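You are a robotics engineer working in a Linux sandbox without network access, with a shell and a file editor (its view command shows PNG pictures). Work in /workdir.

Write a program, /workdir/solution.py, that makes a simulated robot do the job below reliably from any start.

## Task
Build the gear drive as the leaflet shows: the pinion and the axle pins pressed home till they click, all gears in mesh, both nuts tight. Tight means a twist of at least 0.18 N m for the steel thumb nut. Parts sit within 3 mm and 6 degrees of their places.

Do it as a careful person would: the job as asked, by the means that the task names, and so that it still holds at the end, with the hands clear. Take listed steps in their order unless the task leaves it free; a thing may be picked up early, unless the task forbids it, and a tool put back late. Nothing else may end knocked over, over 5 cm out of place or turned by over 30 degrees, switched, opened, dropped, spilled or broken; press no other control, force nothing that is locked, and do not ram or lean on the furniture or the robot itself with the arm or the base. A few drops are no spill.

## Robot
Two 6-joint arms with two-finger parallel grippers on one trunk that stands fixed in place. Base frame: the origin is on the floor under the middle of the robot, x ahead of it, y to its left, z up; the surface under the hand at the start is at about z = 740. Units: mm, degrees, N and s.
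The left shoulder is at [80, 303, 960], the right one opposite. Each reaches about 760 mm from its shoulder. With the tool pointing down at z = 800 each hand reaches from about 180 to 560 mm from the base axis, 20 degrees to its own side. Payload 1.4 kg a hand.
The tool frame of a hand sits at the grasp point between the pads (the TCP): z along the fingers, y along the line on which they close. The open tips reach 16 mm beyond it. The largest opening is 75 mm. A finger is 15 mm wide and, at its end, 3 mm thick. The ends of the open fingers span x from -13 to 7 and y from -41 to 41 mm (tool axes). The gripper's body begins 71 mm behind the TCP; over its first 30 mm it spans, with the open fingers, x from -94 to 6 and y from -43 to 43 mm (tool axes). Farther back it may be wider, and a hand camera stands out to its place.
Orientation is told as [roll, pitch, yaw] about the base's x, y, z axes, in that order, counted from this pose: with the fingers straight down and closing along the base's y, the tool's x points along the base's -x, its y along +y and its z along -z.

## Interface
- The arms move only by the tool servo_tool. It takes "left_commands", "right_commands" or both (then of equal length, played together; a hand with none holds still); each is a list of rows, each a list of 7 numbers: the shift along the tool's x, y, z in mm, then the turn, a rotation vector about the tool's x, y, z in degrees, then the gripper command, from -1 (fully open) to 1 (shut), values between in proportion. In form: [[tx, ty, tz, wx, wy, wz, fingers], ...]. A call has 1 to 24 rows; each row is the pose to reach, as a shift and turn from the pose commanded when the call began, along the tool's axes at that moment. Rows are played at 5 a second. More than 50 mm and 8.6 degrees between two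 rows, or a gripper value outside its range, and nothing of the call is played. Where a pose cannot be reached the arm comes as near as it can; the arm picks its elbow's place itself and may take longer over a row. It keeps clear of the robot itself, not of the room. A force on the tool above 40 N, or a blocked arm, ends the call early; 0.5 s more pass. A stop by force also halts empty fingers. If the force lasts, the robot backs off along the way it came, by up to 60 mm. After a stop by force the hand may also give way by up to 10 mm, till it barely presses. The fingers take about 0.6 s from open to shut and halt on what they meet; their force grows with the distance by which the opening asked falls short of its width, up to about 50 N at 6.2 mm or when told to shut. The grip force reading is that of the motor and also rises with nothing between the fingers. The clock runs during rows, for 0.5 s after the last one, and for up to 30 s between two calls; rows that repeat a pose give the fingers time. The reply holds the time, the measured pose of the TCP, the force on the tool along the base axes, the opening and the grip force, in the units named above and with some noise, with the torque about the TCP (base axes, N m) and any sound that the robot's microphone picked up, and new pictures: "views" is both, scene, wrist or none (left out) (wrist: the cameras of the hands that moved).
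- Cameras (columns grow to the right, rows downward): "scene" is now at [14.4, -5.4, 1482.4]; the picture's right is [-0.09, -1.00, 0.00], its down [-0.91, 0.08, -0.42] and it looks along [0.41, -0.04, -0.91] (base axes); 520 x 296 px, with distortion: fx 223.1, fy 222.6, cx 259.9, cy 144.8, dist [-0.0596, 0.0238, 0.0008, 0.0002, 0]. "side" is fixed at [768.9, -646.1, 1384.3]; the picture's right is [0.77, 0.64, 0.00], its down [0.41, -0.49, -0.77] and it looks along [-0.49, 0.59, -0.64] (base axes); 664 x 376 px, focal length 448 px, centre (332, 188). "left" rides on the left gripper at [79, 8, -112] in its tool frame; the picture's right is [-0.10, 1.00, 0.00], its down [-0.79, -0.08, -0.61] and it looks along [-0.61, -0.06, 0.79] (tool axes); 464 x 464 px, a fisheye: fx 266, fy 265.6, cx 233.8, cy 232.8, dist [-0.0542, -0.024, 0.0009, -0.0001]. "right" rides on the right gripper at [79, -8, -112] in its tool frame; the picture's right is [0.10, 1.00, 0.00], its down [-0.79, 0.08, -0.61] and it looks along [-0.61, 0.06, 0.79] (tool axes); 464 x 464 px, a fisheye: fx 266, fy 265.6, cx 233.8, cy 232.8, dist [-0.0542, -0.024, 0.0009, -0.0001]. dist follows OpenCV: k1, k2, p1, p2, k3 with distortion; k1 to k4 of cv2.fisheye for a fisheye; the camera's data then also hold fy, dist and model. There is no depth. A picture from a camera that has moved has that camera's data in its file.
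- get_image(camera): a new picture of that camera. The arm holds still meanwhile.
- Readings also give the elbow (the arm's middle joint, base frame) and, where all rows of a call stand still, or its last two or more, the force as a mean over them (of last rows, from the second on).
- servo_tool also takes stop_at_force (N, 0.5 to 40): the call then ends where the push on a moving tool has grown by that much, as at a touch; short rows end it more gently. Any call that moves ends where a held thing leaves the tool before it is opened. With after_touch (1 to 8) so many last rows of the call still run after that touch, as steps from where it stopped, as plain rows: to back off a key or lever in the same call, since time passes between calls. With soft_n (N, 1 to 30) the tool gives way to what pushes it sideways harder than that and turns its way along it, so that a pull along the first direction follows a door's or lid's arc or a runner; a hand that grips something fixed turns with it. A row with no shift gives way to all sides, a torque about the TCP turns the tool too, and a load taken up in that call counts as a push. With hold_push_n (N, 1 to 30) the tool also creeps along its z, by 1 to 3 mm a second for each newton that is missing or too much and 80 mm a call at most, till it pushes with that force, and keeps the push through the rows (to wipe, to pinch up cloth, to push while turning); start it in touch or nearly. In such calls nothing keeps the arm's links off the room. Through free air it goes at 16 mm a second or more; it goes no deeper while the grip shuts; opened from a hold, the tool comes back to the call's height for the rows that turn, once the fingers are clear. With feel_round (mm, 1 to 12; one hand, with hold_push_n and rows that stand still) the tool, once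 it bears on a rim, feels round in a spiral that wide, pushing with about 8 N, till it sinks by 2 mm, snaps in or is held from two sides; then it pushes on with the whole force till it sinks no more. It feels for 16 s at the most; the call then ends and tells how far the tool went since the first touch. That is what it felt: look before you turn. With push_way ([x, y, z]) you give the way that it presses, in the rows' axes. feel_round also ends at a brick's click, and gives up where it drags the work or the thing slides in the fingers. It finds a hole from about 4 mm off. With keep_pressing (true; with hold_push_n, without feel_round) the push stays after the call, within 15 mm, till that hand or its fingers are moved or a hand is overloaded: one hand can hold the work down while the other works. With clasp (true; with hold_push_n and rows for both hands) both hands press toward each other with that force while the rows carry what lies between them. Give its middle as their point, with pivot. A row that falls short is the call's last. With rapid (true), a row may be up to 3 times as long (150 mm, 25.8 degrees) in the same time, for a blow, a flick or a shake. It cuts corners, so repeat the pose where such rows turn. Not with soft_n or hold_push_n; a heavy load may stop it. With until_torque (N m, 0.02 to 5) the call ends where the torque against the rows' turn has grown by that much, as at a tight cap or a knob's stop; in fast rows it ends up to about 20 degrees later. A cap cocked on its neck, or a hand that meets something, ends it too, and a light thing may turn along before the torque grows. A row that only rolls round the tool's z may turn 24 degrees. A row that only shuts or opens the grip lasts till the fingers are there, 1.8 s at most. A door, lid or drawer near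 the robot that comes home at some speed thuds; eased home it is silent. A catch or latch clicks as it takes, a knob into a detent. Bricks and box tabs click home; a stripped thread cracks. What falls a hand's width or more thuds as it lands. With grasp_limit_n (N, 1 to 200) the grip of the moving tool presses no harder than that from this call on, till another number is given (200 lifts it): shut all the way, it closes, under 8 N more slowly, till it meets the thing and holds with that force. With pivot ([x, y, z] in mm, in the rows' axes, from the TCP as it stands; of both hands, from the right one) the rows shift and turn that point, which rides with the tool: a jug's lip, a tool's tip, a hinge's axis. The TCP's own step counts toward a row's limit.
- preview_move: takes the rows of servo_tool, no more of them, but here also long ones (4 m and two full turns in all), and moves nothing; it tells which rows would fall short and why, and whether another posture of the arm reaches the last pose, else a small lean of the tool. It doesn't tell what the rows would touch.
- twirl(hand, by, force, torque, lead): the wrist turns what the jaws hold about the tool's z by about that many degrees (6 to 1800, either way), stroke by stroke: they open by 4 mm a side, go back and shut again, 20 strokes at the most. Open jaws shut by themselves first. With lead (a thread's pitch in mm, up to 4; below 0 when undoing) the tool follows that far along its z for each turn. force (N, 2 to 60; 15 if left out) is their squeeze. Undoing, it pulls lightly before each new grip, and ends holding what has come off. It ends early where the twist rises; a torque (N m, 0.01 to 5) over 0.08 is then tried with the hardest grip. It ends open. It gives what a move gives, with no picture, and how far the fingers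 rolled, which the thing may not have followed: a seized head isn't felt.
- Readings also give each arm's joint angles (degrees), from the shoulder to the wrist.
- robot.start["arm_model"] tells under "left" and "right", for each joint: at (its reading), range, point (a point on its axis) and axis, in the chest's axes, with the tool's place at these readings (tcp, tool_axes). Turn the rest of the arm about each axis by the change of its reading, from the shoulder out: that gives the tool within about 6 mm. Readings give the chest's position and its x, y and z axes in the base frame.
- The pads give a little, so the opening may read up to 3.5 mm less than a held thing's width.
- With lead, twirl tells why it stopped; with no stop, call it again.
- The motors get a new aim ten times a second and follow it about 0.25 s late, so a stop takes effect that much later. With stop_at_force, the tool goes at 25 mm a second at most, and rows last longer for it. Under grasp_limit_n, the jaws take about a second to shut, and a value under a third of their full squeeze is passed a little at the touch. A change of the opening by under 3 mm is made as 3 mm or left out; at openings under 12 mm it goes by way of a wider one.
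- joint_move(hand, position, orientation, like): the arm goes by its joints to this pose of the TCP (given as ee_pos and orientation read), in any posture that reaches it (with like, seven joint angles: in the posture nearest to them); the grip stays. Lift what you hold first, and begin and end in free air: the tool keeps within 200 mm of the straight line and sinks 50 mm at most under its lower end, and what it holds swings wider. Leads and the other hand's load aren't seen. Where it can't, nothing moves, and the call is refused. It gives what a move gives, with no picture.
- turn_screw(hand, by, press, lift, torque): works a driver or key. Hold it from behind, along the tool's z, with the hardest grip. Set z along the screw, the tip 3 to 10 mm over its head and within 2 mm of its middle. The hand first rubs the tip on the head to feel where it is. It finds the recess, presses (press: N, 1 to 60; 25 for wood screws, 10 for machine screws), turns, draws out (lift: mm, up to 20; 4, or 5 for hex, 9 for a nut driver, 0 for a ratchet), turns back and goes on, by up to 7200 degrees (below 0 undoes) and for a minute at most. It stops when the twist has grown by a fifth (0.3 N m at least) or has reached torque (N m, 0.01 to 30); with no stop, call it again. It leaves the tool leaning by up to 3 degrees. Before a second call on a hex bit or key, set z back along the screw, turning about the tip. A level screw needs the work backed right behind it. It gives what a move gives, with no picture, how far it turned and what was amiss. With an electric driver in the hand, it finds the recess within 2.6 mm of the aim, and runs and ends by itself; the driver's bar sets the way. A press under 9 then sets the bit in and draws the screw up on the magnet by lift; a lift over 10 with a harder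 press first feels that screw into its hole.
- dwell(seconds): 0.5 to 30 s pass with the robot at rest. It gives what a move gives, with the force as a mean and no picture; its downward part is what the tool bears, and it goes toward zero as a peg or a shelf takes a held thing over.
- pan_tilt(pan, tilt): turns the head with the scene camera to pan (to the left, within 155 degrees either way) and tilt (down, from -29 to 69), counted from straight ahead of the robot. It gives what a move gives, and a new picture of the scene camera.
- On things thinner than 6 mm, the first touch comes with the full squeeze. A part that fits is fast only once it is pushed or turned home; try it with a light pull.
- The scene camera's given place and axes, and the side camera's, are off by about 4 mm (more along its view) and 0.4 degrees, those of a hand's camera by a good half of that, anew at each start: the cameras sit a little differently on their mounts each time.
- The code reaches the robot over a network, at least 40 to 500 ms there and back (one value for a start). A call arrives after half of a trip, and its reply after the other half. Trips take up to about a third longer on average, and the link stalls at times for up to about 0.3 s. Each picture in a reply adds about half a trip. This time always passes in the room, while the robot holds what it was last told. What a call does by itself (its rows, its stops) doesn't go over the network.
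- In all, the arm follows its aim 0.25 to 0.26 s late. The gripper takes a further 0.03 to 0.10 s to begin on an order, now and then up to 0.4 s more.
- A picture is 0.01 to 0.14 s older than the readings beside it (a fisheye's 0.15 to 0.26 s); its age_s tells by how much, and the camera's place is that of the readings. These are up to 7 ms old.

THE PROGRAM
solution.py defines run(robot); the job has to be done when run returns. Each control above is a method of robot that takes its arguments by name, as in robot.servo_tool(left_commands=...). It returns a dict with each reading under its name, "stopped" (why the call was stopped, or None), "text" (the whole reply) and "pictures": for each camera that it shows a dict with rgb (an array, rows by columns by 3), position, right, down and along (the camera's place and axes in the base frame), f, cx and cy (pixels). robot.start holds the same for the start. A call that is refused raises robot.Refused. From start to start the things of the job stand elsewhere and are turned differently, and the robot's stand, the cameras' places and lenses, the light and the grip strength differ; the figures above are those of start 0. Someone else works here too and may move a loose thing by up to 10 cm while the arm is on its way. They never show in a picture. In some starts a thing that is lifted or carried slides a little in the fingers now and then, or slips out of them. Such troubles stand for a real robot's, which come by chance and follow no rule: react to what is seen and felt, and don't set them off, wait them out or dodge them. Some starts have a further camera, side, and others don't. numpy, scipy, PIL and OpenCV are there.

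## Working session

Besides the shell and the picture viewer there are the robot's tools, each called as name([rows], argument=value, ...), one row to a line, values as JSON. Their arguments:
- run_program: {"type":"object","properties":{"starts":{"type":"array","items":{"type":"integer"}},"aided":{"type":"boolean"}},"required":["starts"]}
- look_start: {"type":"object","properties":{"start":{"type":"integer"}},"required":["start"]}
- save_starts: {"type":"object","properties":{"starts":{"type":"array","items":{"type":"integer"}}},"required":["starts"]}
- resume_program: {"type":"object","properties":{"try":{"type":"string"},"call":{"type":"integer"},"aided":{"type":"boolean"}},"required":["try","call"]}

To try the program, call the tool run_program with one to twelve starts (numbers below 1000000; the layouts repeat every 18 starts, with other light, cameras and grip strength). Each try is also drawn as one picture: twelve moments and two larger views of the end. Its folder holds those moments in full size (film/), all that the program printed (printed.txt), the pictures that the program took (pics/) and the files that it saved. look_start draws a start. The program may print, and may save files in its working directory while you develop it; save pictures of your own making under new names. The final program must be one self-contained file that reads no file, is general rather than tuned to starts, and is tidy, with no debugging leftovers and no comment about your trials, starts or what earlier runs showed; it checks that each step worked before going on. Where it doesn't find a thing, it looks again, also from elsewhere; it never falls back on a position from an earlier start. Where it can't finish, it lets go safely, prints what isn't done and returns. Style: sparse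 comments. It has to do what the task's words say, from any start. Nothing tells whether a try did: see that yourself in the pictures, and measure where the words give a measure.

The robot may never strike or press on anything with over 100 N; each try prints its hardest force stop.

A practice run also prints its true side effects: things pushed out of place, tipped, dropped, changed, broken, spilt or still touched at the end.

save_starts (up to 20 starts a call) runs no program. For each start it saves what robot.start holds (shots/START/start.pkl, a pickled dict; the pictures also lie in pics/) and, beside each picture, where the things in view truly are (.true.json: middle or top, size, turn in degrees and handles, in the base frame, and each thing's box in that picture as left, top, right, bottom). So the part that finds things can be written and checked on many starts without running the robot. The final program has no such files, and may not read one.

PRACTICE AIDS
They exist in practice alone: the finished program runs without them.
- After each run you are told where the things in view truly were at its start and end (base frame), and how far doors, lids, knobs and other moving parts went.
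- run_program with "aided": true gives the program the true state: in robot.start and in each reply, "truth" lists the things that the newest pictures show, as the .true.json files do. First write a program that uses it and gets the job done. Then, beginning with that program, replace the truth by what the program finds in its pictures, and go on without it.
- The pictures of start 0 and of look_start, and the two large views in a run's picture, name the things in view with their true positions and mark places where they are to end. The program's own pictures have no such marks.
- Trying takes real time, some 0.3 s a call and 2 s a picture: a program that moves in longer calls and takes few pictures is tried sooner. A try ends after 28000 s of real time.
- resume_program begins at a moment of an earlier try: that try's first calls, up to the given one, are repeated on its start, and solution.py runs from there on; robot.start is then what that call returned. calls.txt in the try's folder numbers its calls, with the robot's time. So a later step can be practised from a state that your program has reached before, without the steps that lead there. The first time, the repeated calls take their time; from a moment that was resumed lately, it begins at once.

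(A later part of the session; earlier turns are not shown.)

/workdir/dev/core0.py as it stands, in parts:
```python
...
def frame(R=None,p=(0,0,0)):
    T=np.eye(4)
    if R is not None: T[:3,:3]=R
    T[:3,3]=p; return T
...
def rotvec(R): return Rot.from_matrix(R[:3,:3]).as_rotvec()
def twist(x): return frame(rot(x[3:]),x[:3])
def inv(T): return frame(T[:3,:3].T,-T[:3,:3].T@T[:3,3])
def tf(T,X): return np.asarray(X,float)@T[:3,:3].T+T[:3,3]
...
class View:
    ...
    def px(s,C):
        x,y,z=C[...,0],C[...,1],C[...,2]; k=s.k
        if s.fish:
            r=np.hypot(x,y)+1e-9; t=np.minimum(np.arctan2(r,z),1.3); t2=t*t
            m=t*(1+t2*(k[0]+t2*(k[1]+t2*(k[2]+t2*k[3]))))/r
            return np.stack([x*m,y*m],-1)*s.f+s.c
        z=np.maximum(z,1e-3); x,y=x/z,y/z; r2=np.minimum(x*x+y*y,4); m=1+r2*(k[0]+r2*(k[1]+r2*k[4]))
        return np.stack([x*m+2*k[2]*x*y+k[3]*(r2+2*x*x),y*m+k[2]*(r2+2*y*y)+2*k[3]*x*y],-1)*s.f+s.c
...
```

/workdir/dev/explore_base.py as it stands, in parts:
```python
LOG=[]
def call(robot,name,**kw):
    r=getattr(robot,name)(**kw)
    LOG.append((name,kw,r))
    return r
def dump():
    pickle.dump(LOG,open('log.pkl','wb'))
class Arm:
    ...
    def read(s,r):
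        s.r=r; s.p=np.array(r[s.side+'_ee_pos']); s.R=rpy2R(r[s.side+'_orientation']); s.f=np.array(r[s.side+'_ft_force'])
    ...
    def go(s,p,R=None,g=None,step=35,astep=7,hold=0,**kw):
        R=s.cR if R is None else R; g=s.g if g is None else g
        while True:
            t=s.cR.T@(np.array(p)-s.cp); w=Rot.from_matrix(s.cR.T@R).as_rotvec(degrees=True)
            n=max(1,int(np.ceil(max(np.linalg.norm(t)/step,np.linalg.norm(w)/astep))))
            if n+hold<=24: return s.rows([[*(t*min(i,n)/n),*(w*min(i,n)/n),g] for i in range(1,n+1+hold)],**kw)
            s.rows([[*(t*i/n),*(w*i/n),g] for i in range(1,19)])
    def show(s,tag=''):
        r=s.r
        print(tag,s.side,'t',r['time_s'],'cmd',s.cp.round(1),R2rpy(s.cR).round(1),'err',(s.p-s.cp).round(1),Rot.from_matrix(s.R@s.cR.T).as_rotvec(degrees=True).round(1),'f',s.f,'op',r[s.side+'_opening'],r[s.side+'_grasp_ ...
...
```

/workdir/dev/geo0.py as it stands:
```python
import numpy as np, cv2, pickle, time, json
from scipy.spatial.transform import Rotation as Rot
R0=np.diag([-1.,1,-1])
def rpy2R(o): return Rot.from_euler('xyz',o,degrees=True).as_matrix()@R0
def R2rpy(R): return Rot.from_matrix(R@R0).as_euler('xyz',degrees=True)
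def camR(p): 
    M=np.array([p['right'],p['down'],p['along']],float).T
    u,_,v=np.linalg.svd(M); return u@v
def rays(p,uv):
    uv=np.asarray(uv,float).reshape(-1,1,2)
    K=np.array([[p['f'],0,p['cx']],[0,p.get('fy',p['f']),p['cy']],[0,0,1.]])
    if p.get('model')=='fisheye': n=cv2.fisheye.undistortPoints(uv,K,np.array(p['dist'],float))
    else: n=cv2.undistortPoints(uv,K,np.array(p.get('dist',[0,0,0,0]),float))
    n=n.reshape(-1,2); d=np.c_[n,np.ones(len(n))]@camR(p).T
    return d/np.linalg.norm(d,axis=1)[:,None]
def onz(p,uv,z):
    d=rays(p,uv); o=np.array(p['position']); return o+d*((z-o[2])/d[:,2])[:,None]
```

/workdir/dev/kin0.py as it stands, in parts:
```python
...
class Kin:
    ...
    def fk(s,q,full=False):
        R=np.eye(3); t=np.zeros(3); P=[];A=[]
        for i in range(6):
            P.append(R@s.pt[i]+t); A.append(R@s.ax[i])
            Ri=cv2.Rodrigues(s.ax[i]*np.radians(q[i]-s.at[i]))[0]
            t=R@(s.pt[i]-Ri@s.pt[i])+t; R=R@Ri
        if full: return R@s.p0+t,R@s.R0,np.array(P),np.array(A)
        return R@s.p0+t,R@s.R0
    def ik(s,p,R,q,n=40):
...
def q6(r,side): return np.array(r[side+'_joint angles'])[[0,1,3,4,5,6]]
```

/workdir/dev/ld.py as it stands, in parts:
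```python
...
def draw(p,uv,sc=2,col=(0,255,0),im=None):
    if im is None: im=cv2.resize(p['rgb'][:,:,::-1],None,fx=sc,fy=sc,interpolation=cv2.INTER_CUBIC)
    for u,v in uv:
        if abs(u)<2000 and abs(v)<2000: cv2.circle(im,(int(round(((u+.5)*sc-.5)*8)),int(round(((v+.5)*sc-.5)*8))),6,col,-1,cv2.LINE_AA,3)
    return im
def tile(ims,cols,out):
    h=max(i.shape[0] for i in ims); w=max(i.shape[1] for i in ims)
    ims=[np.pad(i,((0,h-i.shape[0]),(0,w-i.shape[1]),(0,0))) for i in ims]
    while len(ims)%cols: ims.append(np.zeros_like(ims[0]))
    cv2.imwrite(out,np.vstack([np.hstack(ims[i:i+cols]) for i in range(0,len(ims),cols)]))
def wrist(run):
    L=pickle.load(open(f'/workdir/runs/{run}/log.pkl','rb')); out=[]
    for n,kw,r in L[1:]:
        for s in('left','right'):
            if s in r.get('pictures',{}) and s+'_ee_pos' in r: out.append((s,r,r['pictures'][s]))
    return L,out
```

```bash
cd /workdir/dev; cat > t5.py <<'E'
from ld import *
from core0 import *
L,W=wrist('004_start0'); st=L[0][2]
for side in('right','left'):
    K=Kin(st['arm_model'][side]); T=None; qp=None
    for n,kw,r in L[1:]:
        if n=='joint_move' and kw['hand']==side: T=frame(rpy2R(kw['orientation']),kw['position'])
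        elif n=='servo_tool' and side+'_commands' in kw:
            w=kw[side+'_commands'][-1]; T=T@twist(np.r_[w[:3],np.radians(w[3:6])])
        else: continue
        q,_=K.ik(np.array(r[side+'_ee_pos']),rpy2R(r[side+'_orientation']),q6(r,side)); qc,_=K.ik(T[:3,3],T[:3,:3],q)
        if qp is not None and 'views' in kw: print(side,q.round(0),'err',q-qc,'moved',(q-qp).round(0))
        qp=q
E
python3 t5.py
```

```text
right [28. 33. 86. 61. 90. 27.] err [ 0.07 -1.28  0.33  0.37 -0.26 -0.53] moved [ 0.  2.  4. -5. -0.  1.]
right [35. 36. 81. 63. 90. -4.] err [ 0.02 -1.1  -0.02  0.54 -0.34  0.82] moved [ 0.  2.  3. -5.  0. -1.]
right [ 44.  30.  92.  59.  90. -45.] err [-0.17 -0.41 -0.32  0.59 -0.42  0.63] moved [ 0.  0.  4. -6.  0. -1.]
right [22. 25. 98. 56. 90. 61.] err [ 0.13 -0.49 -0.71  0.54 -0.25 -0.67] moved [-0.  0.  4. -6. -0.  1.]
right [ 33.  16. 110.  37. 100.  32.] err [-0.21 -0.94 -0.42  0.8  -0.87  0.92] moved [ 0.  0.  5. -7.  0. -1.]
right [ 35.  16. 110.  35.  83. -23.] err [-0.21 -0.56 -0.73  0.83  0.82  0.71] moved [ 0.  1.  3. -5. -0. -1.]
right [ 35.   1. 130.   8.  92.   3.] err [-0.21 -0.02 -0.64  0.71 -0.89 -0.7 ] moved [-0.  0.  1. -4.  0.  1.]
right [32. 47. 75. 57. 91. 31.] err [ 0.23 -1.12 -0.8   1.11  0.61 -0.67] moved [  0.   5.  11. -15.  -0.   0.]
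right [20. 38. 92. 49. 91. 21.] err [ 0.15 -0.6  -0.28  0.55  0.55  0.65] moved [ -0.   4.  11. -18.   0.  -1.]
right [ 40.  25. 109.  27. 105.  36.] err [ 0.1  -0.69 -0.25  0.81 -0.84 -0.58] moved [  0.   4.   9. -16.   1.   1.]
right [ 26.  15. 124.  19. 101.  24.] err [ 0.09 -0.15 -0.9   1.03  0.44  0.62] moved [ -0.   6.   9. -17.  -1.  -1.]
right [ 15.   7. 123.  30.  96.  14.] err [ 0.24 -0.5  -0.58  0.76  0.82  0.57] moved [-0.  2.  5. -7. -1. -1.]
right [ 14.  -5. 138.  12.  87.  -4.] err [ 0.01 -0.73 -0.37  0.76  0.51  0.35] moved [ 0.  1.  4. -8. -0. -1.]
right [ -6.  19. 115.  46.  89.  -6.] err [-0.2  -0.52 -0.71  0.91 -0.74 -0.1 ] moved [ -0.   6.   6. -11.   0.  -1.]
right [ 20.   3. 138.  38.  89. -69.] err [-0.15 -0.54 -0.9   1.1  -0.62  0.85] moved [  0.   8.  10. -18.   0.  -1.]
right [-29.  15. 124.  41.  90.  40.] err [ 0.19 -0.59 -0.7   0.93  0.04 -0.61] moved [ -0.   8.   8. -17.  -0.   1.]
right [ -9.  -2. 137.  49.  66. -99.] err [-0.04 -0.57 -0.55  0.7   0.85  0.68] moved [  0.   5.   9. -13.   0.  -1.]
right [ 3. 42. 90. 28. 91.  3.] err [-0.13 -1.06 -0.27  0.71 -0.55 -0.22] moved [  0.   8.  11. -19.   0.   1.]
right [  3.  32. 111.   2.  91.   3.] err [-0.39 -1.02 -0.78  1.65 -0.9  -0.16] moved [  0.   9.  10. -23.   0.   0.]
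right [-21.  30. 110.  24. 102.  37.] err [-0.13 -0.73 -0.32  0.71 -0.61 -0.85] moved [ -0.  11.  11. -21.   0.   1.]
right [-16.  21. 127.   1. 108.  29.] err [-0.33 -1.67  0.1   1.22 -0.81  0.36] moved [ -0.  11.  11. -25.   0.  -1.]
right [-14.  -3. 141.  13.  84. -11.] err [-0.44 -0.53 -0.36  0.8   0.47  0.5 ] moved [ -0.   5.   8. -12.  -1.  -1.]
right [28. 44. 83. 34. 99. 26.] err [ 0.13 -0.67 -0.23  0.41 -0.75 -0.33] moved [ -0.   7.  11. -16.   0.   1.]
right [ 31.  39.  77.  50.  76. -47.] err [-0.29 -1.11 -0.24  0.45  0.54  0.24] moved [-0.  1.  5. -6. -0. -2.]
right [ 24.  18. 128.  34.  89.  24.] err [ 0.06 -0.47 -0.08  0.27 -0.64 -0.44] moved [ -1.  10.  12. -23.   0.   1.]
right [ 44.  31. 107.  41.  89.  43.] err [ 0.28 -0.7  -0.28  0.36 -0.66 -0.52] moved [  0.   9.  10. -18.  -0.   1.]
right [-19.   6. 105.  68.  90. -19.] err [-0.01 -0.41  0.42 -0.61  0.21  0.3 ] moved [-0.  0. -1.  0. -0. -2.]
right [-19.   6. 105.  68.  90. -19.] err [ 0.01 -0.32  0.34 -0.53  0.25  0.31] moved [ 0.  0. -0.  0.  0.  0.]
right [-19.   6. 105.  68.  90. -19.] err [ 0.01 -0.32  0.34 -0.53  0.25  0.31] moved [0. 0. 0. 0. 0. 0.]
left [55. 60. 42. 65. 91.  6.] err [ 0.02  1.21  0.29 -0.21 -0.32  0.44] moved [ 0.  0.  9. -6.  0. -0.]
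left [56. 43. 73. 35. 93.  5.] err [-0.24  0.76 -0.62  0.73 -0.4   0.36] moved [-0.  0.  5. -8.  0. -0.]
left [ 57.  44.  69.  41. 107.  33.] err [-0.16 -0.92 -0.3   0.23 -0.37 -0.35] moved [ 0.  1.  4. -5.  0.  1.]
left [ 54.  44.  66.  58.  82. -35.] err [ 0.41 -0.98 -1.02  1.06  0.64  0.73] moved [ 0.  1.  4. -4. -0. -1.]
left [50. 48. 58. 65. 96. 38.] err [ 0.23 -1.56  0.1   0.4  -0.52 -0.48] moved [ 0.  0.  5. -5.  0.  2.]
left [52. 28. 97. 16. 92.  2.] err [-0.41  0.98 -1.04  1.18  0.35  0.25] moved [ 0. -0.  2. -3. -0. -0.]
left [30. 53. 65. 49. 97. 29.] err [ 0.09 -0.87 -1.06  1.08 -0.28 -0.32] moved [  0.   3.  15. -16.   0.   1.]
left [ 34.  38.  97.  15. 108.  30.] err [-0.39 -0.4  -0.91  0.82 -0.82 -0.07] moved [ -0.   6.   9. -20.   1.   0.]
left [  7.  26. 117.  37.  90.   7.] err [ 0.18 -0.18 -0.86  0.39  0.39  0.58] moved [ -0.   9.  12. -21.  -0.  -1.]
left [ 11.  -8. 157.  -2.  96.   9.] err [-0.39 -4.11 -1.87  7.31 -0.6  -0.43] moved [  0.  13.  13. -27.   1.   0.]
left [15. 33. 93. 29. 96. 14.] err [-0.19 -2.17 -0.9   2.61 -0.16 -0.41] moved [  0.   5.   7. -11.   0.   0.]
left [ 53.  19. 121.  27. 105.  51.] err [ 0.09 -2.22 -1.7   3.38 -0.42 -0.34] moved [  0.   8.  13. -21.   0.   1.]
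left [42. 33. 99. 48. 90. 42.] err [ 0.21 -2.39 -1.76  4.17 -0.42  0.11] moved [  0.   8.  11. -17.  -1.  -1.]
left [ 31.   8. 127.  44.  90.  32.] err [ 0.42 -2.77 -1.93  4.18 -0.27  0.62] moved [ -0.   6.  10. -17.   0.  -1.]
left [  0.   4. 117.  60.  90.   1.] err [ 0.28 -1.1  -0.71  2.42  0.39  0.78] moved [-31.  -4. -11.  15.   1. -31.]
left [  0.   4. 117.  60.  90.   1.] err [ 0.17 -1.12 -0.76  2.49  0.29  0.57] moved [-0. -0. -0.  0. -0. -0.]
left [  0.   5. 116.  60.  90.   1.] err [ 0.23 -1.06 -0.9   2.56  0.29  0.53] moved [ 0.  0. -0.  0.  0. -0.]
```

```bash
cd /workdir/dev; python3 - <<'E'
from ld import *
import collections
for run in('003_start0','004_start0'):
    L,W=wrist(run); base=set(L[0][2])
    for n,kw,r in L[1:]:
        ex={k:v for k,v in r.items() if k not in base and 'mean force' not in k and 'allow a turn' not in k and k!='taken'}
        if ex: print(run,r.get('time_s'),n,ex)
print([r for n,k,r in L if n=='servo_tool'][3]["right joints allow a turn about the tool's z of"])
E
cd /workdir; cat > dev/e3.py <<'E'
def run(robot):
    LOG.append(('start',{},robot.start))
    A=Arm(robot,'right'); A.K=Kin(robot.start['arm_model']['right']); K=A.K
    def q(): return K.ik(A.p,A.R,q6(A.r,'right'))[0]
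    try:
        p=[340,-150,880]; R=rpy2R([0,-15,20])
        r=call(robot,'joint_move',hand='right',position=p,orientation=[0,-15,20]); A.cp,A.cR=np.array(p,float),R; A.read(r)
        qc=K.ik(A.cp,A.cR,q())[0]; q0=qc.copy()
        np.set_printoptions(suppress=True,precision=2,linewidth=170)
        for s in (.5,1,2,4):
            A.read(call(robot,'dwell',seconds=s)); print('dwell',s,q()-q0)
        sg=np.array([1,1,-1,1,1,1])
        for d in [1.5]+[.1]*5+[.3]*3+[-.2]*12+[-.1]*4+[.3]*8:
            qc=qc+d*sg; pp,RR=K.fk(qc); A.go(pp,RR); print(round(d,2),(qc-q0)[0].round(2),(q()-q0)*sg,(q()-qc)*sg,A.f,A.r['time_s'])
        for s in (.5,1,2,4):
            A.read(call(robot,'dwell',seconds=s)); print('dwell',s,(q()-q0)*sg)
        for amp in (1.5,-1.5):
            rows=[]
            for k in range(10):
                pp,RR=K.fk(qc+sg*amp*(-1)**k*(1-k/9)*np.array([.3,.7,.7,1,1,1])); rows+=[[*(A.cR.T@(pp-A.cp)),*Rot.from_matrix(A.cR.T@RR).as_rotvec(degrees=True),-1]]*2
            A.rows(rows); print('dither',(q()-qc)*sg,A.p-A.cp)
        for k in range(14):
            A.go(A.cp+[0,0,-2]); print('down',A.p-A.cp,q()-K.ik(A.cp,A.cR,q())[0])
        for k in range(10):
            A.go(A.cp+[0,0,2]); print('up',A.p-A.cp,q()-K.ik(A.cp,A.cR,q())[0])
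        for k in range(8):
            A.go(A.cp+[1,0,0]); print('x',A.p-A.cp,q()-K.ik(A.cp,A.cR,q())[0])
    finally: dump()
E
cat dev/geo0.py <(tail -n +2 dev/kin0.py) dev/explore_base.py dev/e3.py > solution.py
```

```text
003_start0 8.1 servo_tool {'right hand out of reach, approached as far as the arm can': "row 3 (row 3: the arm can't take that pose from this posture; short by 17.0 mm and 0.0 degrees)"}
003_start0 38.0 servo_tool {'right hand out of reach, approached as far as the arm can': 'row 5 (row 5: joint 4 at its end (1 is at the shoulder); short by 34.0 mm and 0.0 degrees)'}
003_start0 None preview_move {'right hand would fall short': 'row 1 (row 1: joint 4 at its end (1 is at the shoulder); short by 210.0 mm and 0.0 degrees; no clear posture reaches the last pose from here)'}
004_start0 192.2 servo_tool {'left hand out of reach, approached as far as the arm can': "row 3 (row 3: the arm would meet the robot's body; short by 13.0 mm and 0.0 degrees)"}
[120.0, -110.0]
```

run_program(starts=[0])

```text
start 0: the program ran to its end; ended at 87 s after 76 calls; force stops 0; side effects: none; picture: runs/005_start0/film.png
truly, at the start (base frame, mm): red gear motor middle [278.0, -335.0, 767.0], turned -74.0 degrees; yellow spacer middle [171.0, 101.0, 755.0], turned -55.0 degrees; yellow gear middle [451.0, 53.0, 765.0], turned -70.0 degrees; orange spacer middle [543.0, -79.0, 759.0], turned -168.0 degrees; orange gear middle [292.0, 261.0, 761.0], turned -123.0 degrees; blue spacer middle [252.0, 40.0, 763.0], turned 8.0 degrees; blue gear middle [444.0, -84.0, 757.0], turned 132.0 degrees; black sleeve middle [480.0, 185.0, 779.0], turned 30.0 degrees; black sleeve middle [258.0, 123.0, 779.0], turned 178.0 degrees; bridge bar middle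 [220.0, -110.0, 764.0], turned -90.0 degrees; white pinion middle [494.0, -274.0, 758.0], turned -71.0 degrees; axle pin middle [340.0, -310.0, 783.0], turned -90.0 degrees; axle pin middle [340.0, -360.0, 783.0], turned -90.0 degrees; axle pin middle [340.0, -410.0, 783.0], turned -90.0 degrees; steel thumb nut middle [406.0, -423.0, 755.0], turned 0.0 degrees; steel thumb nut middle [240.0, -448.0, 755.0], turned 70.0 degrees
truly, at the end (base frame, mm): red gear motor middle [278.0, -335.0, 767.0], turned -74.0 degrees; yellow spacer middle [171.0, 101.0, 755.0], turned -55.0 degrees; yellow gear middle [451.0, 53.0, 765.0], turned -70.0 degrees; orange spacer middle [543.0, -79.0, 759.0], turned -168.0 degrees; orange gear middle [292.0, 261.0, 761.0], turned -123.0 degrees; blue spacer middle [252.0, 40.0, 763.0], turned 8.0 degrees; blue gear middle [444.0, -84.0, 757.0], turned 132.0 degrees; black sleeve middle [480.0, 185.0, 779.0], turned 30.0 degrees; black sleeve middle [258.0, 123.0, 779.0], turned 178.0 degrees; bridge bar middle [220.0, -110.0, 764.0], turned -90.0 degrees; white pinion middle [494.0, -274.0, 758.0], turned -71.0 degrees; axle pin middle [340.0, -310.0, 783.0], turned -90.0 degrees; axle pin middle [340.0, -360.0, 783.0], turned -90.0 degrees; axle pin middle [340.0, -410.0, 783.0], turned -90.0 degrees; steel thumb nut middle [406.0, -423.0, 755.0], turned 0.0 degrees; steel thumb nut middle [240.0, -448.0, 755.0], turned 70.0 degrees
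2 1.34 1.25 1.08] [-0.35 -0.6  -0.78 -0.56 -0.65 -0.82] [-1.3 -1.5 -0.9] 38.2
0.3 2.2 [1.55 1.35 1.26 1.43 1.28 1.18] [-0.65 -0.85 -0.94 -0.77 -0.92 -1.02] [-1.5 -1.1  0.7] 39.1
0.3 2.5 [1.77 1.68 1.34 1.64 1.56 1.41] [-0.73 -0.82 -1.16 -0.86 -0.94 -1.09] [-1.7 -1.  -0.7] 40.1
dwell 0.5 [1.87 1.83 1.64 1.7  1.6  1.5 ]
dwell 1 [1.89 1.86 1.7  1.73 1.6  1.52]
dwell 2 [1.92 1.88 1.76 1.76 1.58 1.45]
dwell 4 [1.92 1.86 1.75 1.67 1.6  1.44]
dither [-0.16  0.25  0.17 -0.11 -0.02 -0.22] [ 1.45 -0.34 -0.54]
dither [-0.24  0.19 -0.06 -0.02 -0.26 -0.19] [-0.15 -0.94 -1.24]
down [-0.15 -0.84  0.76] [-0.23  0.03 -0.23  0.44 -0.26 -0.18]
down [-0.35 -0.44  2.66] [-0.15 -0.13 -0.5   0.87 -0.26 -0.2 ]
down [ 0.75 -0.14  4.66] [-0.18 -0.25 -0.84  1.13 -0.21 -0.14]
down [2.45 0.56 6.56] [-0.24 -0.4  -1.11  1.14 -0.23 -0.12]
down [3.05 1.46 7.26] [-0.13 -0.53 -1.11  0.97 -0.17 -0.12]
down [2.75 1.16 7.46] [-0.15 -0.64 -1.03  1.01 -0.16 -0.04]
down [2.75 1.56 7.86] [-0.09 -0.65 -1.12  1.1  -0.17 -0.08]
down [2.55 1.06 8.16] [-0.15 -0.69 -1.14  1.27 -0.2  -0.14]
down [2.85 1.06 8.86] [-0.17 -0.8  -1.19  1.32 -0.16 -0.07]
down [2.85 1.86 7.96] [-0.06 -0.57 -1.26  1.27 -0.18 -0.05]
down [3.15 1.56 8.56] [-0.12 -0.7  -1.25  1.28 -0.17 -0.11]
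down [2.95 1.46 8.06] [-0.13 -0.63 -1.23  1.29 -0.17 -0.02]
down [3.25 1.46 8.36] [-0.15 -0.7  -1.21  1.25 -0.16 -0.04]
down [2.35 1.46 7.36] [-0.08 -0.69 -0.98  1.1  -0.18 -0.06]
up [3.05 1.16 5.26] [-0.17 -0.45 -0.73  0.53 -0.16 -0.07]
up [2.95 1.36 3.26] [-0.15 -0.16 -0.61  0.2  -0.17 -0.04]
up [2.75 1.66 1.26] [-0.07 -0.04 -0.25 -0.38 -0.16 -0.06]
up [ 1.65  0.26 -0.84] [-0.22  0.17 -0.   -0.44 -0.25 -0.1 ]
up [-0.45 -0.14 -2.64] [-0.09  0.37  0.18 -0.31 -0.23 -0.05]
up [-2.55 -1.64 -4.64] [-0.13  0.49  0.52 -0.26 -0.23 -0.07]
up [-1.75 -1.74 -5.14] [-0.22  0.66  0.43 -0.34 -0.25 -0.15]
up [-2.05 -1.74 -6.94] [-0.16  0.95  0.5  -0.49 -0.17 -0.09]
up [-1.65 -1.54 -7.44] [-0.17  1.08  0.46 -0.58 -0.17 -0.09]
up [-2.05 -2.14 -8.64] [-0.24  1.22  0.57 -0.64 -0.22 -0.16]
x [-3.15 -2.24 -8.54] [-0.17  1.1   0.71 -0.54 -0.23 -0.08]
x [-3.15 -1.84 -7.94] [-0.09  0.92  0.79 -0.63 -0.15  0.08]
x [-3.95 -1.74 -7.54] [-0.    0.75  0.89 -0.56 -0.14  0.17]
x [-3.85 -1.24 -6.14] [ 0.07  0.6   0.73 -0.35 -0.1   0.24]
x [-2.25 -0.04 -4.04] [ 0.1   0.45  0.41 -0.28 -0.12  0.25]
x [-3.35 -0.14 -3.94] [ 0.18  0.24  0.65 -0.3  -0.1   0.33]
x [-3.15 -0.04 -2.94] [ 0.18  0.12  0.56 -0.18 -0.04  0.52]
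x [-2.45  0.26 -1.94] [ 0.13 -0.    0.47 -0.18 -0.1   0.56]
```

```bash
cd /workdir; head -40 runs/005_start0/printed.txt
```

```text
dwell 0.5 [ 0.15 -0.78 -0.46  0.56 -0.53 -0.46]
dwell 1 [ 0.16 -0.78 -0.41  0.51 -0.53 -0.45]
dwell 2 [ 0.13 -0.72 -0.44  0.58 -0.55 -0.48]
dwell 4 [ 0.1  -0.73 -0.35  0.51 -0.56 -0.5 ]
1.5 1.5 [1.35 0.57 0.37 0.62 0.68 0.76] [-0.15 -0.93 -1.13 -0.88 -0.82 -0.74] [-1.  -0.5  0. ] 12.4
0.1 1.6 [1.39 0.66 0.41 0.63 1.06 1.09] [-0.21 -0.94 -1.19 -0.97 -0.54 -0.51] [-0.7 -1.3 -0.1] 13.2
0.1 1.7 [1.41 0.67 0.43 0.63 1.06 1.11] [-0.29 -1.03 -1.27 -1.07 -0.64 -0.59] [-1.  -1.6 -0.5] 14.1
0.1 1.8 [1.49 1.13 0.89 1.05 1.12 1.21] [-0.31 -0.67 -0.91 -0.75 -0.68 -0.59] [-1.5 -0.9 -0.7] 15.0
0.1 1.9 [1.55 1.04 0.8  0.93 1.05 1.25] [-0.35 -0.86 -1.1  -0.97 -0.85 -0.65] [-0.8 -0.1 -0.3] 15.8
0.1 2.0 [1.54 1.06 0.82 0.94 1.05 1.24] [-0.46 -0.94 -1.18 -1.06 -0.95 -0.76] [-1.2 -1.7  0.4] 16.7
0.3 2.3 [2.   1.73 1.62 1.64 1.42 1.53] [-0.3  -0.57 -0.68 -0.66 -0.88 -0.77] [-1.6 -2.   0.1] 17.5
0.3 2.6 [2.33 1.85 1.63 1.82 1.86 1.86] [-0.27 -0.75 -0.97 -0.78 -0.74 -0.74] [-1.1 -0.2 -0.4] 18.4
0.3 2.9 [2.46 1.88 1.66 1.84 1.91 2.09] [-0.44 -1.02 -1.24 -1.06 -0.99 -0.81] [-1.4 -1.4 -0.6] 19.3
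-0.2 2.7 [2.48 1.82 1.59 1.83 1.91 2.1 ] [-0.22 -0.88 -1.11 -0.87 -0.79 -0.6 ] [-0.8 -1.1 -0.2] 20.1
-0.2 2.5 [2.46 1.91 1.73 1.97 1.89 2.08] [-0.04 -0.59 -0.77 -0.53 -0.61 -0.42] [-0.1 -0.5 -0.3] 21.0
-0.2 2.3 [2.42 1.84 1.64 1.86 1.92 2.14] [ 0.12 -0.46 -0.66 -0.44 -0.38 -0.16] [-0.4 -0.3 -0.1] 21.9
-0.2 2.1 [2.18 1.91 1.75 2.   1.89 2.11] [ 0.08 -0.19 -0.35 -0.1  -0.21  0.01] [-0.9 -0.8 -0.2] 22.7
-0.2 1.9 [2.17 1.92 1.79 2.02 1.89 2.1 ] [ 0.27  0.02 -0.11  0.12 -0.01  0.2 ] [-0.6 -0.3 -0.2] 23.6
-0.2 1.7 [2.08 1.91 1.75 1.97 1.77 2.01] [0.38 0.21 0.05 0.27 0.07 0.31] [ 0.6 -0.3 -0.1] 24.4
-0.2 1.5 [1.79 1.92 1.74 1.95 1.78 2.02] [0.29 0.42 0.24 0.45 0.28 0.52] [-0.3  1.4 -0.4] 25.3
-0.2 1.3 [1.78 1.89 1.71 1.95 1.8  2.11] [0.48 0.59 0.41 0.65 0.5  0.81] [ 0.5  0.5 -0.3] 26.2
-0.2 1.1 [1.35 1.85 1.63 1.89 1.7  1.69] [0.25 0.75 0.53 0.79 0.6  0.59] [ 1.2  0.6 -0.5] 27.0
-0.2 0.9 [1.19 1.89 1.7  1.9  1.64 1.43] [0.29 0.99 0.8  1.   0.74 0.53] [ 1.3 -0.1  0.9] 27.9
-0.2 0.7 [0.74 1.87 1.58 1.61 1.19 1.08] [0.04 1.17 0.88 0.91 0.49 0.38] [1.3 1.1 1.3] 28.7
-0.2 0.5 [0.71 1.83 1.52 1.48 1.07 0.95] [0.21 1.33 1.02 0.98 0.57 0.45] [ 0.5  0.7 -0.5] 29.6
-0.1 0.4 [0.71 1.83 1.52 1.48 1.07 0.95] [0.31 1.43 1.12 1.08 0.67 0.55] [1.2 1.4 0.2] 30.5
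-0.1 0.3 [0.55 1.31 1.06 1.09 0.82 0.87] [0.25 1.01 0.76 0.79 0.52 0.57] [1.7 0.1 0.7] 31.3
-0.1 0.2 [0.25 1.34 1.01 0.89 0.7  0.68] [0.05 1.14 0.81 0.69 0.5  0.48] [ 1.6  0.3 -0.7] 32.2
-0.1 0.1 [0.21 1.31 0.97 0.88 0.66 0.54] [0.11 1.21 0.87 0.78 0.56 0.44] [ 1.8  0.8 -0.4] 33.0
0.3 0.4 [0.4  1.31 1.   0.92 0.78 0.63] [0.   0.91 0.6  0.52 0.38 0.23] [0.8 0.  0.5] 33.9
0.3 0.7 [0.45 1.3  1.09 1.02 0.77 0.58] [-0.25  0.6   0.39  0.32  0.07 -0.12] [0.9 0.8 0.5] 34.8
0.3 1.0 [0.57 1.3  1.11 1.06 0.87 0.6 ] [-0.43  0.3   0.11  0.06 -0.13 -0.4 ] [ 1.2 -0.8 -0.5] 35.6
0.3 1.3 [0.74 1.28 1.06 1.03 0.89 0.67] [-0.56 -0.02 -0.24 -0.27 -0.41 -0.63] [-0.9 -0.8  0. ] 36.5
0.3 1.6 [1.24 1.28 1.07 1.04 0.91 0.76] [-0.36 -0.32 -0.53 -0.56 -0.69 -0.84] [-1.3 -0.7 -0.4] 37.3
0.3 1.9 [1.55 1.3  1.12 1.34 1.25 1.08] [-0.35 -0.6  -0.78 -0.56 -0.65 -0.82] [-1.3 -1.5 -0.9] 38.2
0.3 2.2 [1.55 1.35 1.26 1.43 1.28 1.18] [-0.65 -0.85 -0.94 -0.77 -0.92 -1.02] [-1.5 -1.1  0.7] 39.1
0.3 2.5 [1.77 1.68 1.34 1.64 1.56 1.41] [-0.73 -0.82 -1.16 -0.86 -0.94 -1.09] [-1.7 -1.  -0.7] 40.1
dwell 0.5 [1.87 1.83 1.64 1.7  1.6  1.5 ]
dwell 1 [1.89 1.86 1.7  1.73 1.6  1.52]
dwell 2 [1.92 1.88 1.76 1.76 1.58 1.45]
```

```bash
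cd /workdir/dev; cat > t6.py <<'E'
from ld import *
from core0 import *
ims=[]
for s in range(18):
    st=pickle.load(open(f'../shots/{s}/start.pkl','rb'))
    for side in('left','right'):
        p=st['pictures'][side]; Tt=frame(rpy2R(st[side+'_orientation']),st[side+'_ee_pos']); v=View(p); C=inv(Tt)@v.read
        if s<9: print(s,side,C[:3,3],np.degrees(rotvec(C)),p['f'],p['cx'],p['cy'],p['dist'],p['rgb'].shape)
        if side=='right':
            X=np.array([[x,y,16] for x in(-13,-3,7) for y in(-41,-37.5,37.5,41)]+[[0,0,0]])
            im=draw(p,v.px(tf(inv(C),X)),3); ims.append(im[510:750,420:1000])
tile(ims,3,'../v/a.png')
E
python3 t6.py; cd ..; cat > dev/e4.py <<'E'
def run(robot):
    LOG.append(('start',{},robot.start))
    A=Arm(robot,'right'); B=Arm(robot,'left')
    def jm(a,p,o):
        r=call(robot,'joint_move',hand=a.side,position=p,orientation=o); a.cp,a.cR=np.array(p,float),rpy2R(o); a.read(r); a.show()
    try:
        jm(A,[380,-150,960],[0,0,0]); jm(B,[380,-30,1000],[0,-60,-90])
        for o in ([0,0,0],[0,0,45],[0,0,90],[0,0,130]):
          for g in(-1,.6):
            A.go([380,-150,960],rpy2R(o),g=g,hold=4,views='wrist'); B.go(B.cp,hold=2,views='wrist')
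    finally: dump()
E
cat dev/geo0.py <(tail -n +2 dev/kin0.py) dev/explore_base.py dev/e4.py > solution.py
```

```text
0 left [  79.9     7.6  -112.17] [-28.43 -31.31  91.75] 266.0 233.8 232.8 [-0.05 -0.02  0.   -0.  ] (464, 464, 3)
0 right [  80.12   -7.44 -112.3 ] [-30.66 -27.63  81.08] 266.0 233.8 232.8 [-0.05 -0.02  0.   -0.  ] (464, 464, 3)
1 left [  79.75    6.75 -112.31] [-28.47 -31.32  91.77] 266.0 233.8 232.8 [-0.05 -0.02  0.   -0.  ] (464, 464, 3)
1 right [  80.76   -7.87 -111.72] [-30.61 -27.71  81.1 ] 266.0 233.8 232.8 [-0.05 -0.02  0.   -0.  ] (464, 464, 3)
2 left [  78.92    6.93 -112.42] [-28.38 -31.23  91.8 ] 266.0 233.8 232.8 [-0.05 -0.02  0.   -0.  ] (464, 464, 3)
2 right [  79.77   -9.07 -111.86] [-30.52 -27.58  81.17] 266.0 233.8 232.8 [-0.05 -0.02  0.   -0.  ] (464, 464, 3)
3 left [  79.23    8.36 -111.98] [-28.35 -31.28  91.85] 266.0 233.8 232.8 [-0.05 -0.02  0.   -0.  ] (464, 464, 3)
3 right [  78.43   -7.39 -111.86] [-30.55 -27.67  81.16] 266.0 233.8 232.8 [-0.05 -0.02  0.   -0.  ] (464, 464, 3)
4 left [  79.3     8.39 -111.91] [-28.47 -31.44  91.78] 266.0 233.8 232.8 [-0.05 -0.02  0.   -0.  ] (464, 464, 3)
4 right [  78.37   -8.18 -111.89] [-30.59 -27.77  81.07] 266.0 233.8 232.8 [-0.05 -0.02  0.   -0.  ] (464, 464, 3)
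5 left [  79.      8.09 -112.16] [-28.47 -31.18  91.75] 266.0 233.8 232.8 [-0.05 -0.02  0.   -0.  ] (464, 464, 3)
5 right [  78.86   -8.25 -112.1 ] [-30.62 -27.55  81.04] 266.0 233.8 232.8 [-0.05 -0.02  0.   -0.  ] (464, 464, 3)
6 left [  78.88    8.35 -112.03] [-28.5  -31.17  91.97] 266.0 233.8 232.8 [-0.05 -0.02  0.   -0.  ] (464, 464, 3)
6 right [  78.82   -7.95 -111.91] [-30.59 -27.62  81.29] 266.0 233.8 232.8 [-0.05 -0.02  0.   -0.  ] (464, 464, 3)
7 left [  79.28    9.2  -112.18] [-28.51 -31.4   91.79] 266.0 233.8 232.8 [-0.05 -0.02  0.   -0.  ] (464, 464, 3)
7 right [  78.36   -7.44 -112.06] [-30.69 -27.69  81.13] 266.0 233.8 232.8 [-0.05 -0.02  0.   -0.  ] (464, 464, 3)
8 left [  79.32    8.76 -111.94] [-28.41 -31.43  91.7 ] 266.0 233.8 232.8 [-0.05 -0.02  0.   -0.  ] (464, 464, 3)
8 right [  78.6    -7.95 -111.67] [-30.62 -27.71  81.01] 266.0 233.8 232.8 [-0.05 -0.02  0.   -0.  ] (464, 464, 3)
```

View /workdir/v/a.png

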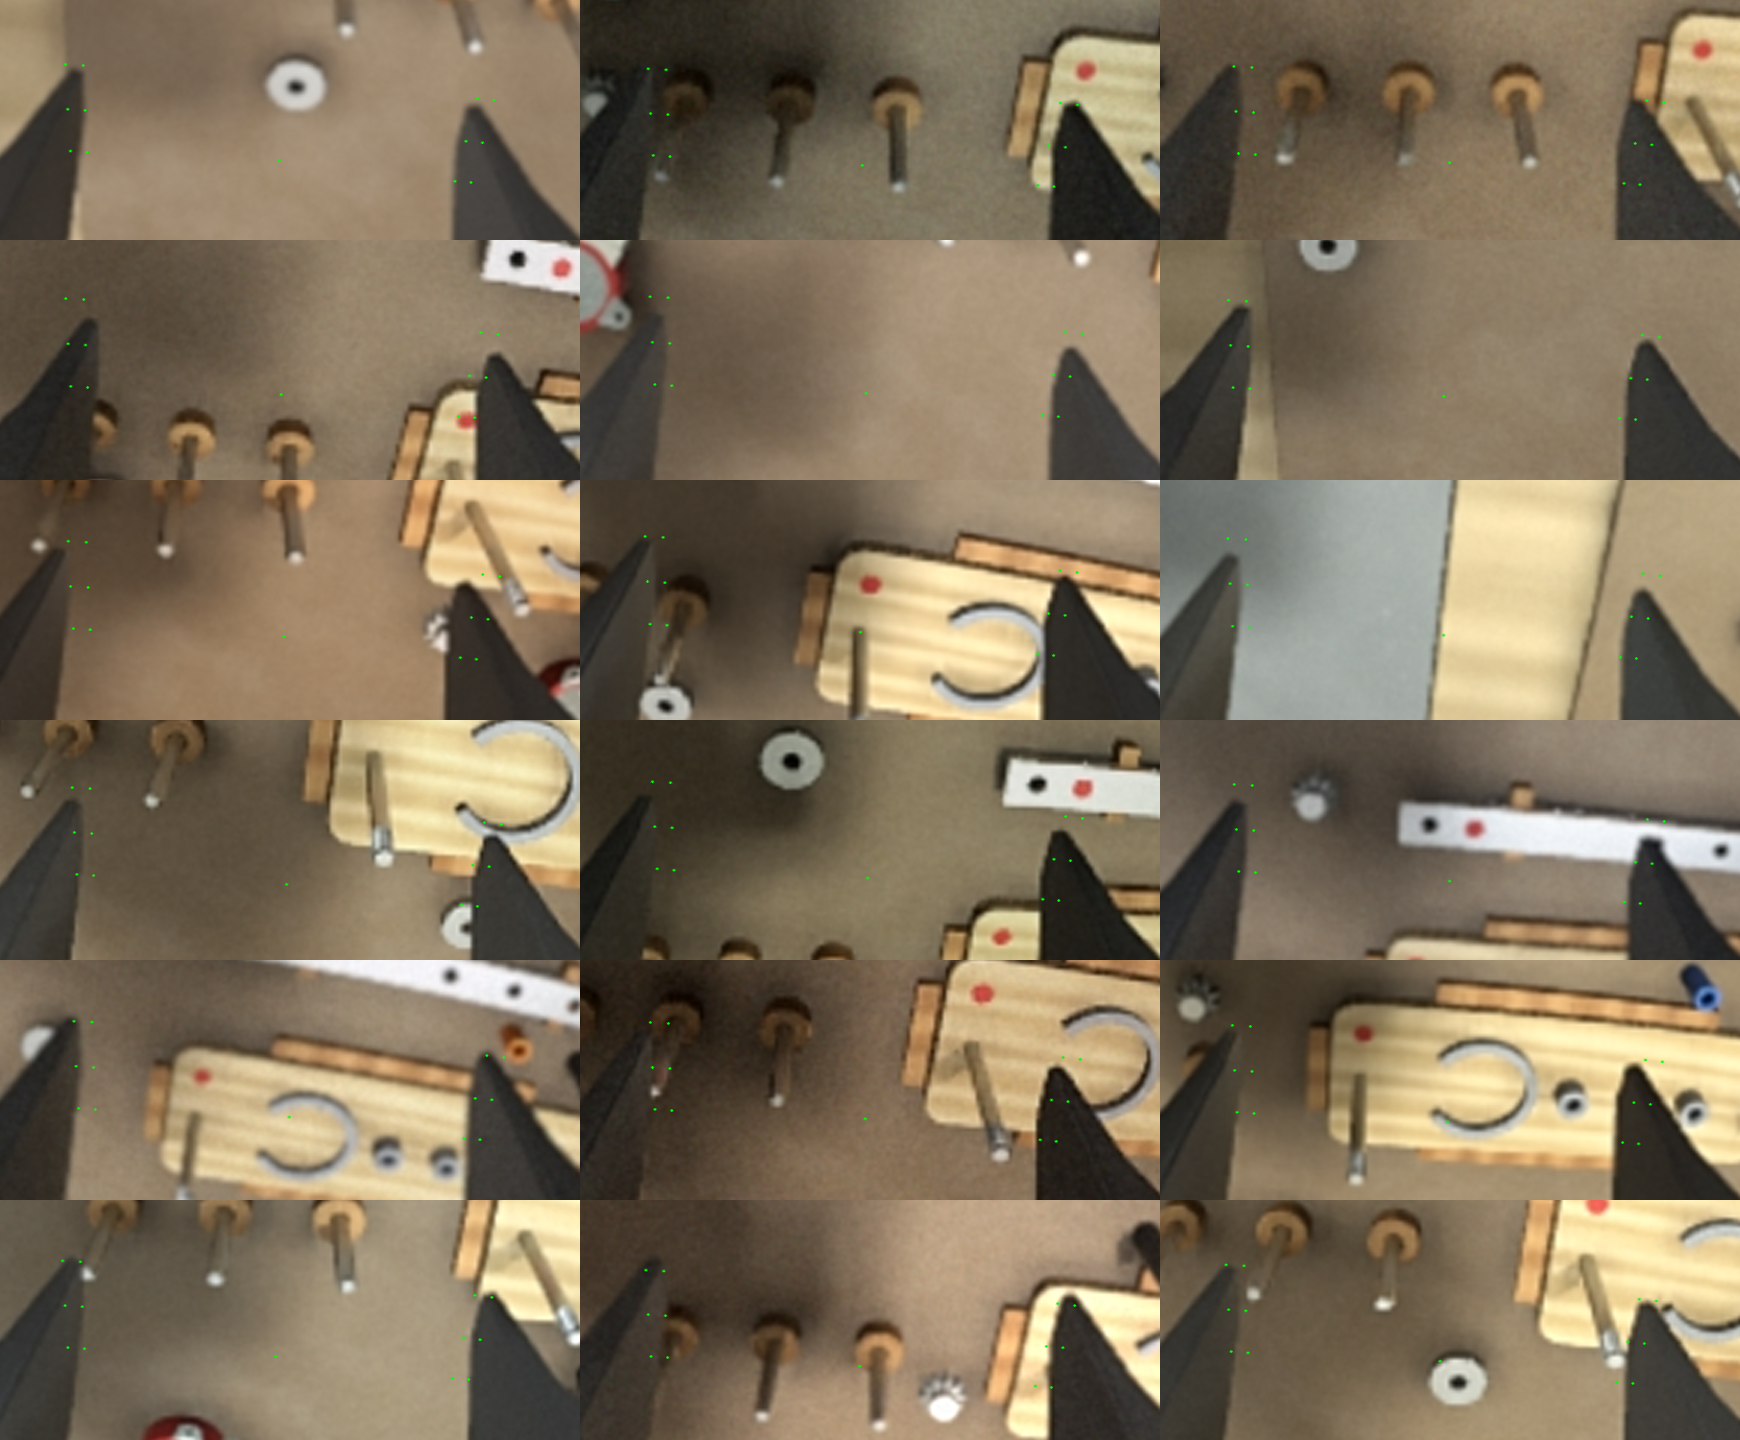

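run_program(starts=[0])

```text
start 0: the program ran to its end; ended at 33 s after 18 calls; force stops 0; side effects: none; picture: runs/006_start0/film.png
truly, at the start (base frame, mm): red gear motor middle [278.0, -335.0, 767.0], turned -74.0 degrees; yellow spacer middle [171.0, 101.0, 755.0], turned -55.0 degrees; yellow gear middle [451.0, 53.0, 765.0], turned -70.0 degrees; orange spacer middle [543.0, -79.0, 759.0], turned -168.0 degrees; orange gear middle [292.0, 261.0, 761.0], turned -123.0 degrees; blue spacer middle [252.0, 40.0, 763.0], turned 8.0 degrees; blue gear middle [444.0, -84.0, 757.0], turned 132.0 degrees; black sleeve middle [480.0, 185.0, 779.0], turned 30.0 degrees; black sleeve middle [258.0, 123.0, 779.0], turned 178.0 degrees; bridge bar middle [220.0, -110.0, 764.0], turned -90.0 degrees; white pinion middle [494.0, -274.0, 758.0], turned -71.0 degrees; axle pin middle [340.0, -310.0, 783.0], turned -90.0 degrees; axle pin middle [340.0, -360.0, 783.0], turned -90.0 degrees; axle pin middle [340.0, -410.0, 783.0], turned -90.0 degrees; steel thumb nut middle [406.0, -423.0, 755.0], turned 0.0 degrees; steel thumb nut middle [240.0, -448.0, 755.0], turned 70.0 degrees
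truly, at the end (base frame, mm): red gear motor middle [278.0, -335.0, 767.0], turned -74.0 degrees; yellow spacer middle [171.0, 101.0, 755.0], turned -55.0 degrees; yellow gear middle [451.0, 53.0, 765.0], turned -70.0 degrees; orange spacer middle [543.0, -79.0, 759.0], turned -168.0 degrees; orange gear middle [292.0, 261.0, 761.0], turned -123.0 degrees; blue spacer middle [252.0, 40.0, 763.0], turned 8.0 degrees; blue gear middle [444.0, -84.0, 757.0], turned 132.0 degrees; black sleeve middle [480.0, 185.0, 779.0], turned 30.0 degrees; black sleeve middle [258.0, 123.0, 779.0], turned 178.0 degrees; bridge bar middle [220.0, -110.0, 764.0], turned -90.0 degrees; white pinion middle [494.0, -274.0, 758.0], turned -71.0 degrees; axle pin middle [340.0, -310.0, 783.0], turned -90.0 degrees; axle pin middle [340.0, -360.0, 783.0], turned -90.0 degrees; axle pin middle [340.0, -410.0, 783.0], turned -90.0 degrees; steel thumb nut middle [406.0, -423.0, 755.0], turned 0.0 degrees; steel thumb nut middle [240.0, -448.0, 755.0], turned 70.0 degrees
 right t 1.4 cmd [ 380. -150.  960.] [0. 0. 0.] err [-0.8  1.4  0.1] [ 0.4 -0.9  3.2] f [-2.6 -0.7 -2. ] op 75.0 0.1 None
 left t 2.7 cmd [ 380.  -30. 1000.] [ -0. -60. -90.] err [-7.8  6.  -4.8] [2.6 2.5 2.2] f [-1.5  0.7 -0.3] op 75.0 0.0 None
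```

```bash
cd /workdir/dev; python3 - <<'E'
from ld import *
L,W=wrist('006_start0')
ims=[]
for i in (1,3,9,11,15,2):
    p=W[i][2]; im=np.clip((p['rgb']/255.)**.6*255,0,255).astype(np.uint8)[::-1,::-1,::-1]
    ims.append(cv2.resize(im,None,fx=1.3,fy=1.3,interpolation=cv2.INTER_CUBIC))
tile(ims,3,'../v/a.png')
E
```

```text
(no output)
```

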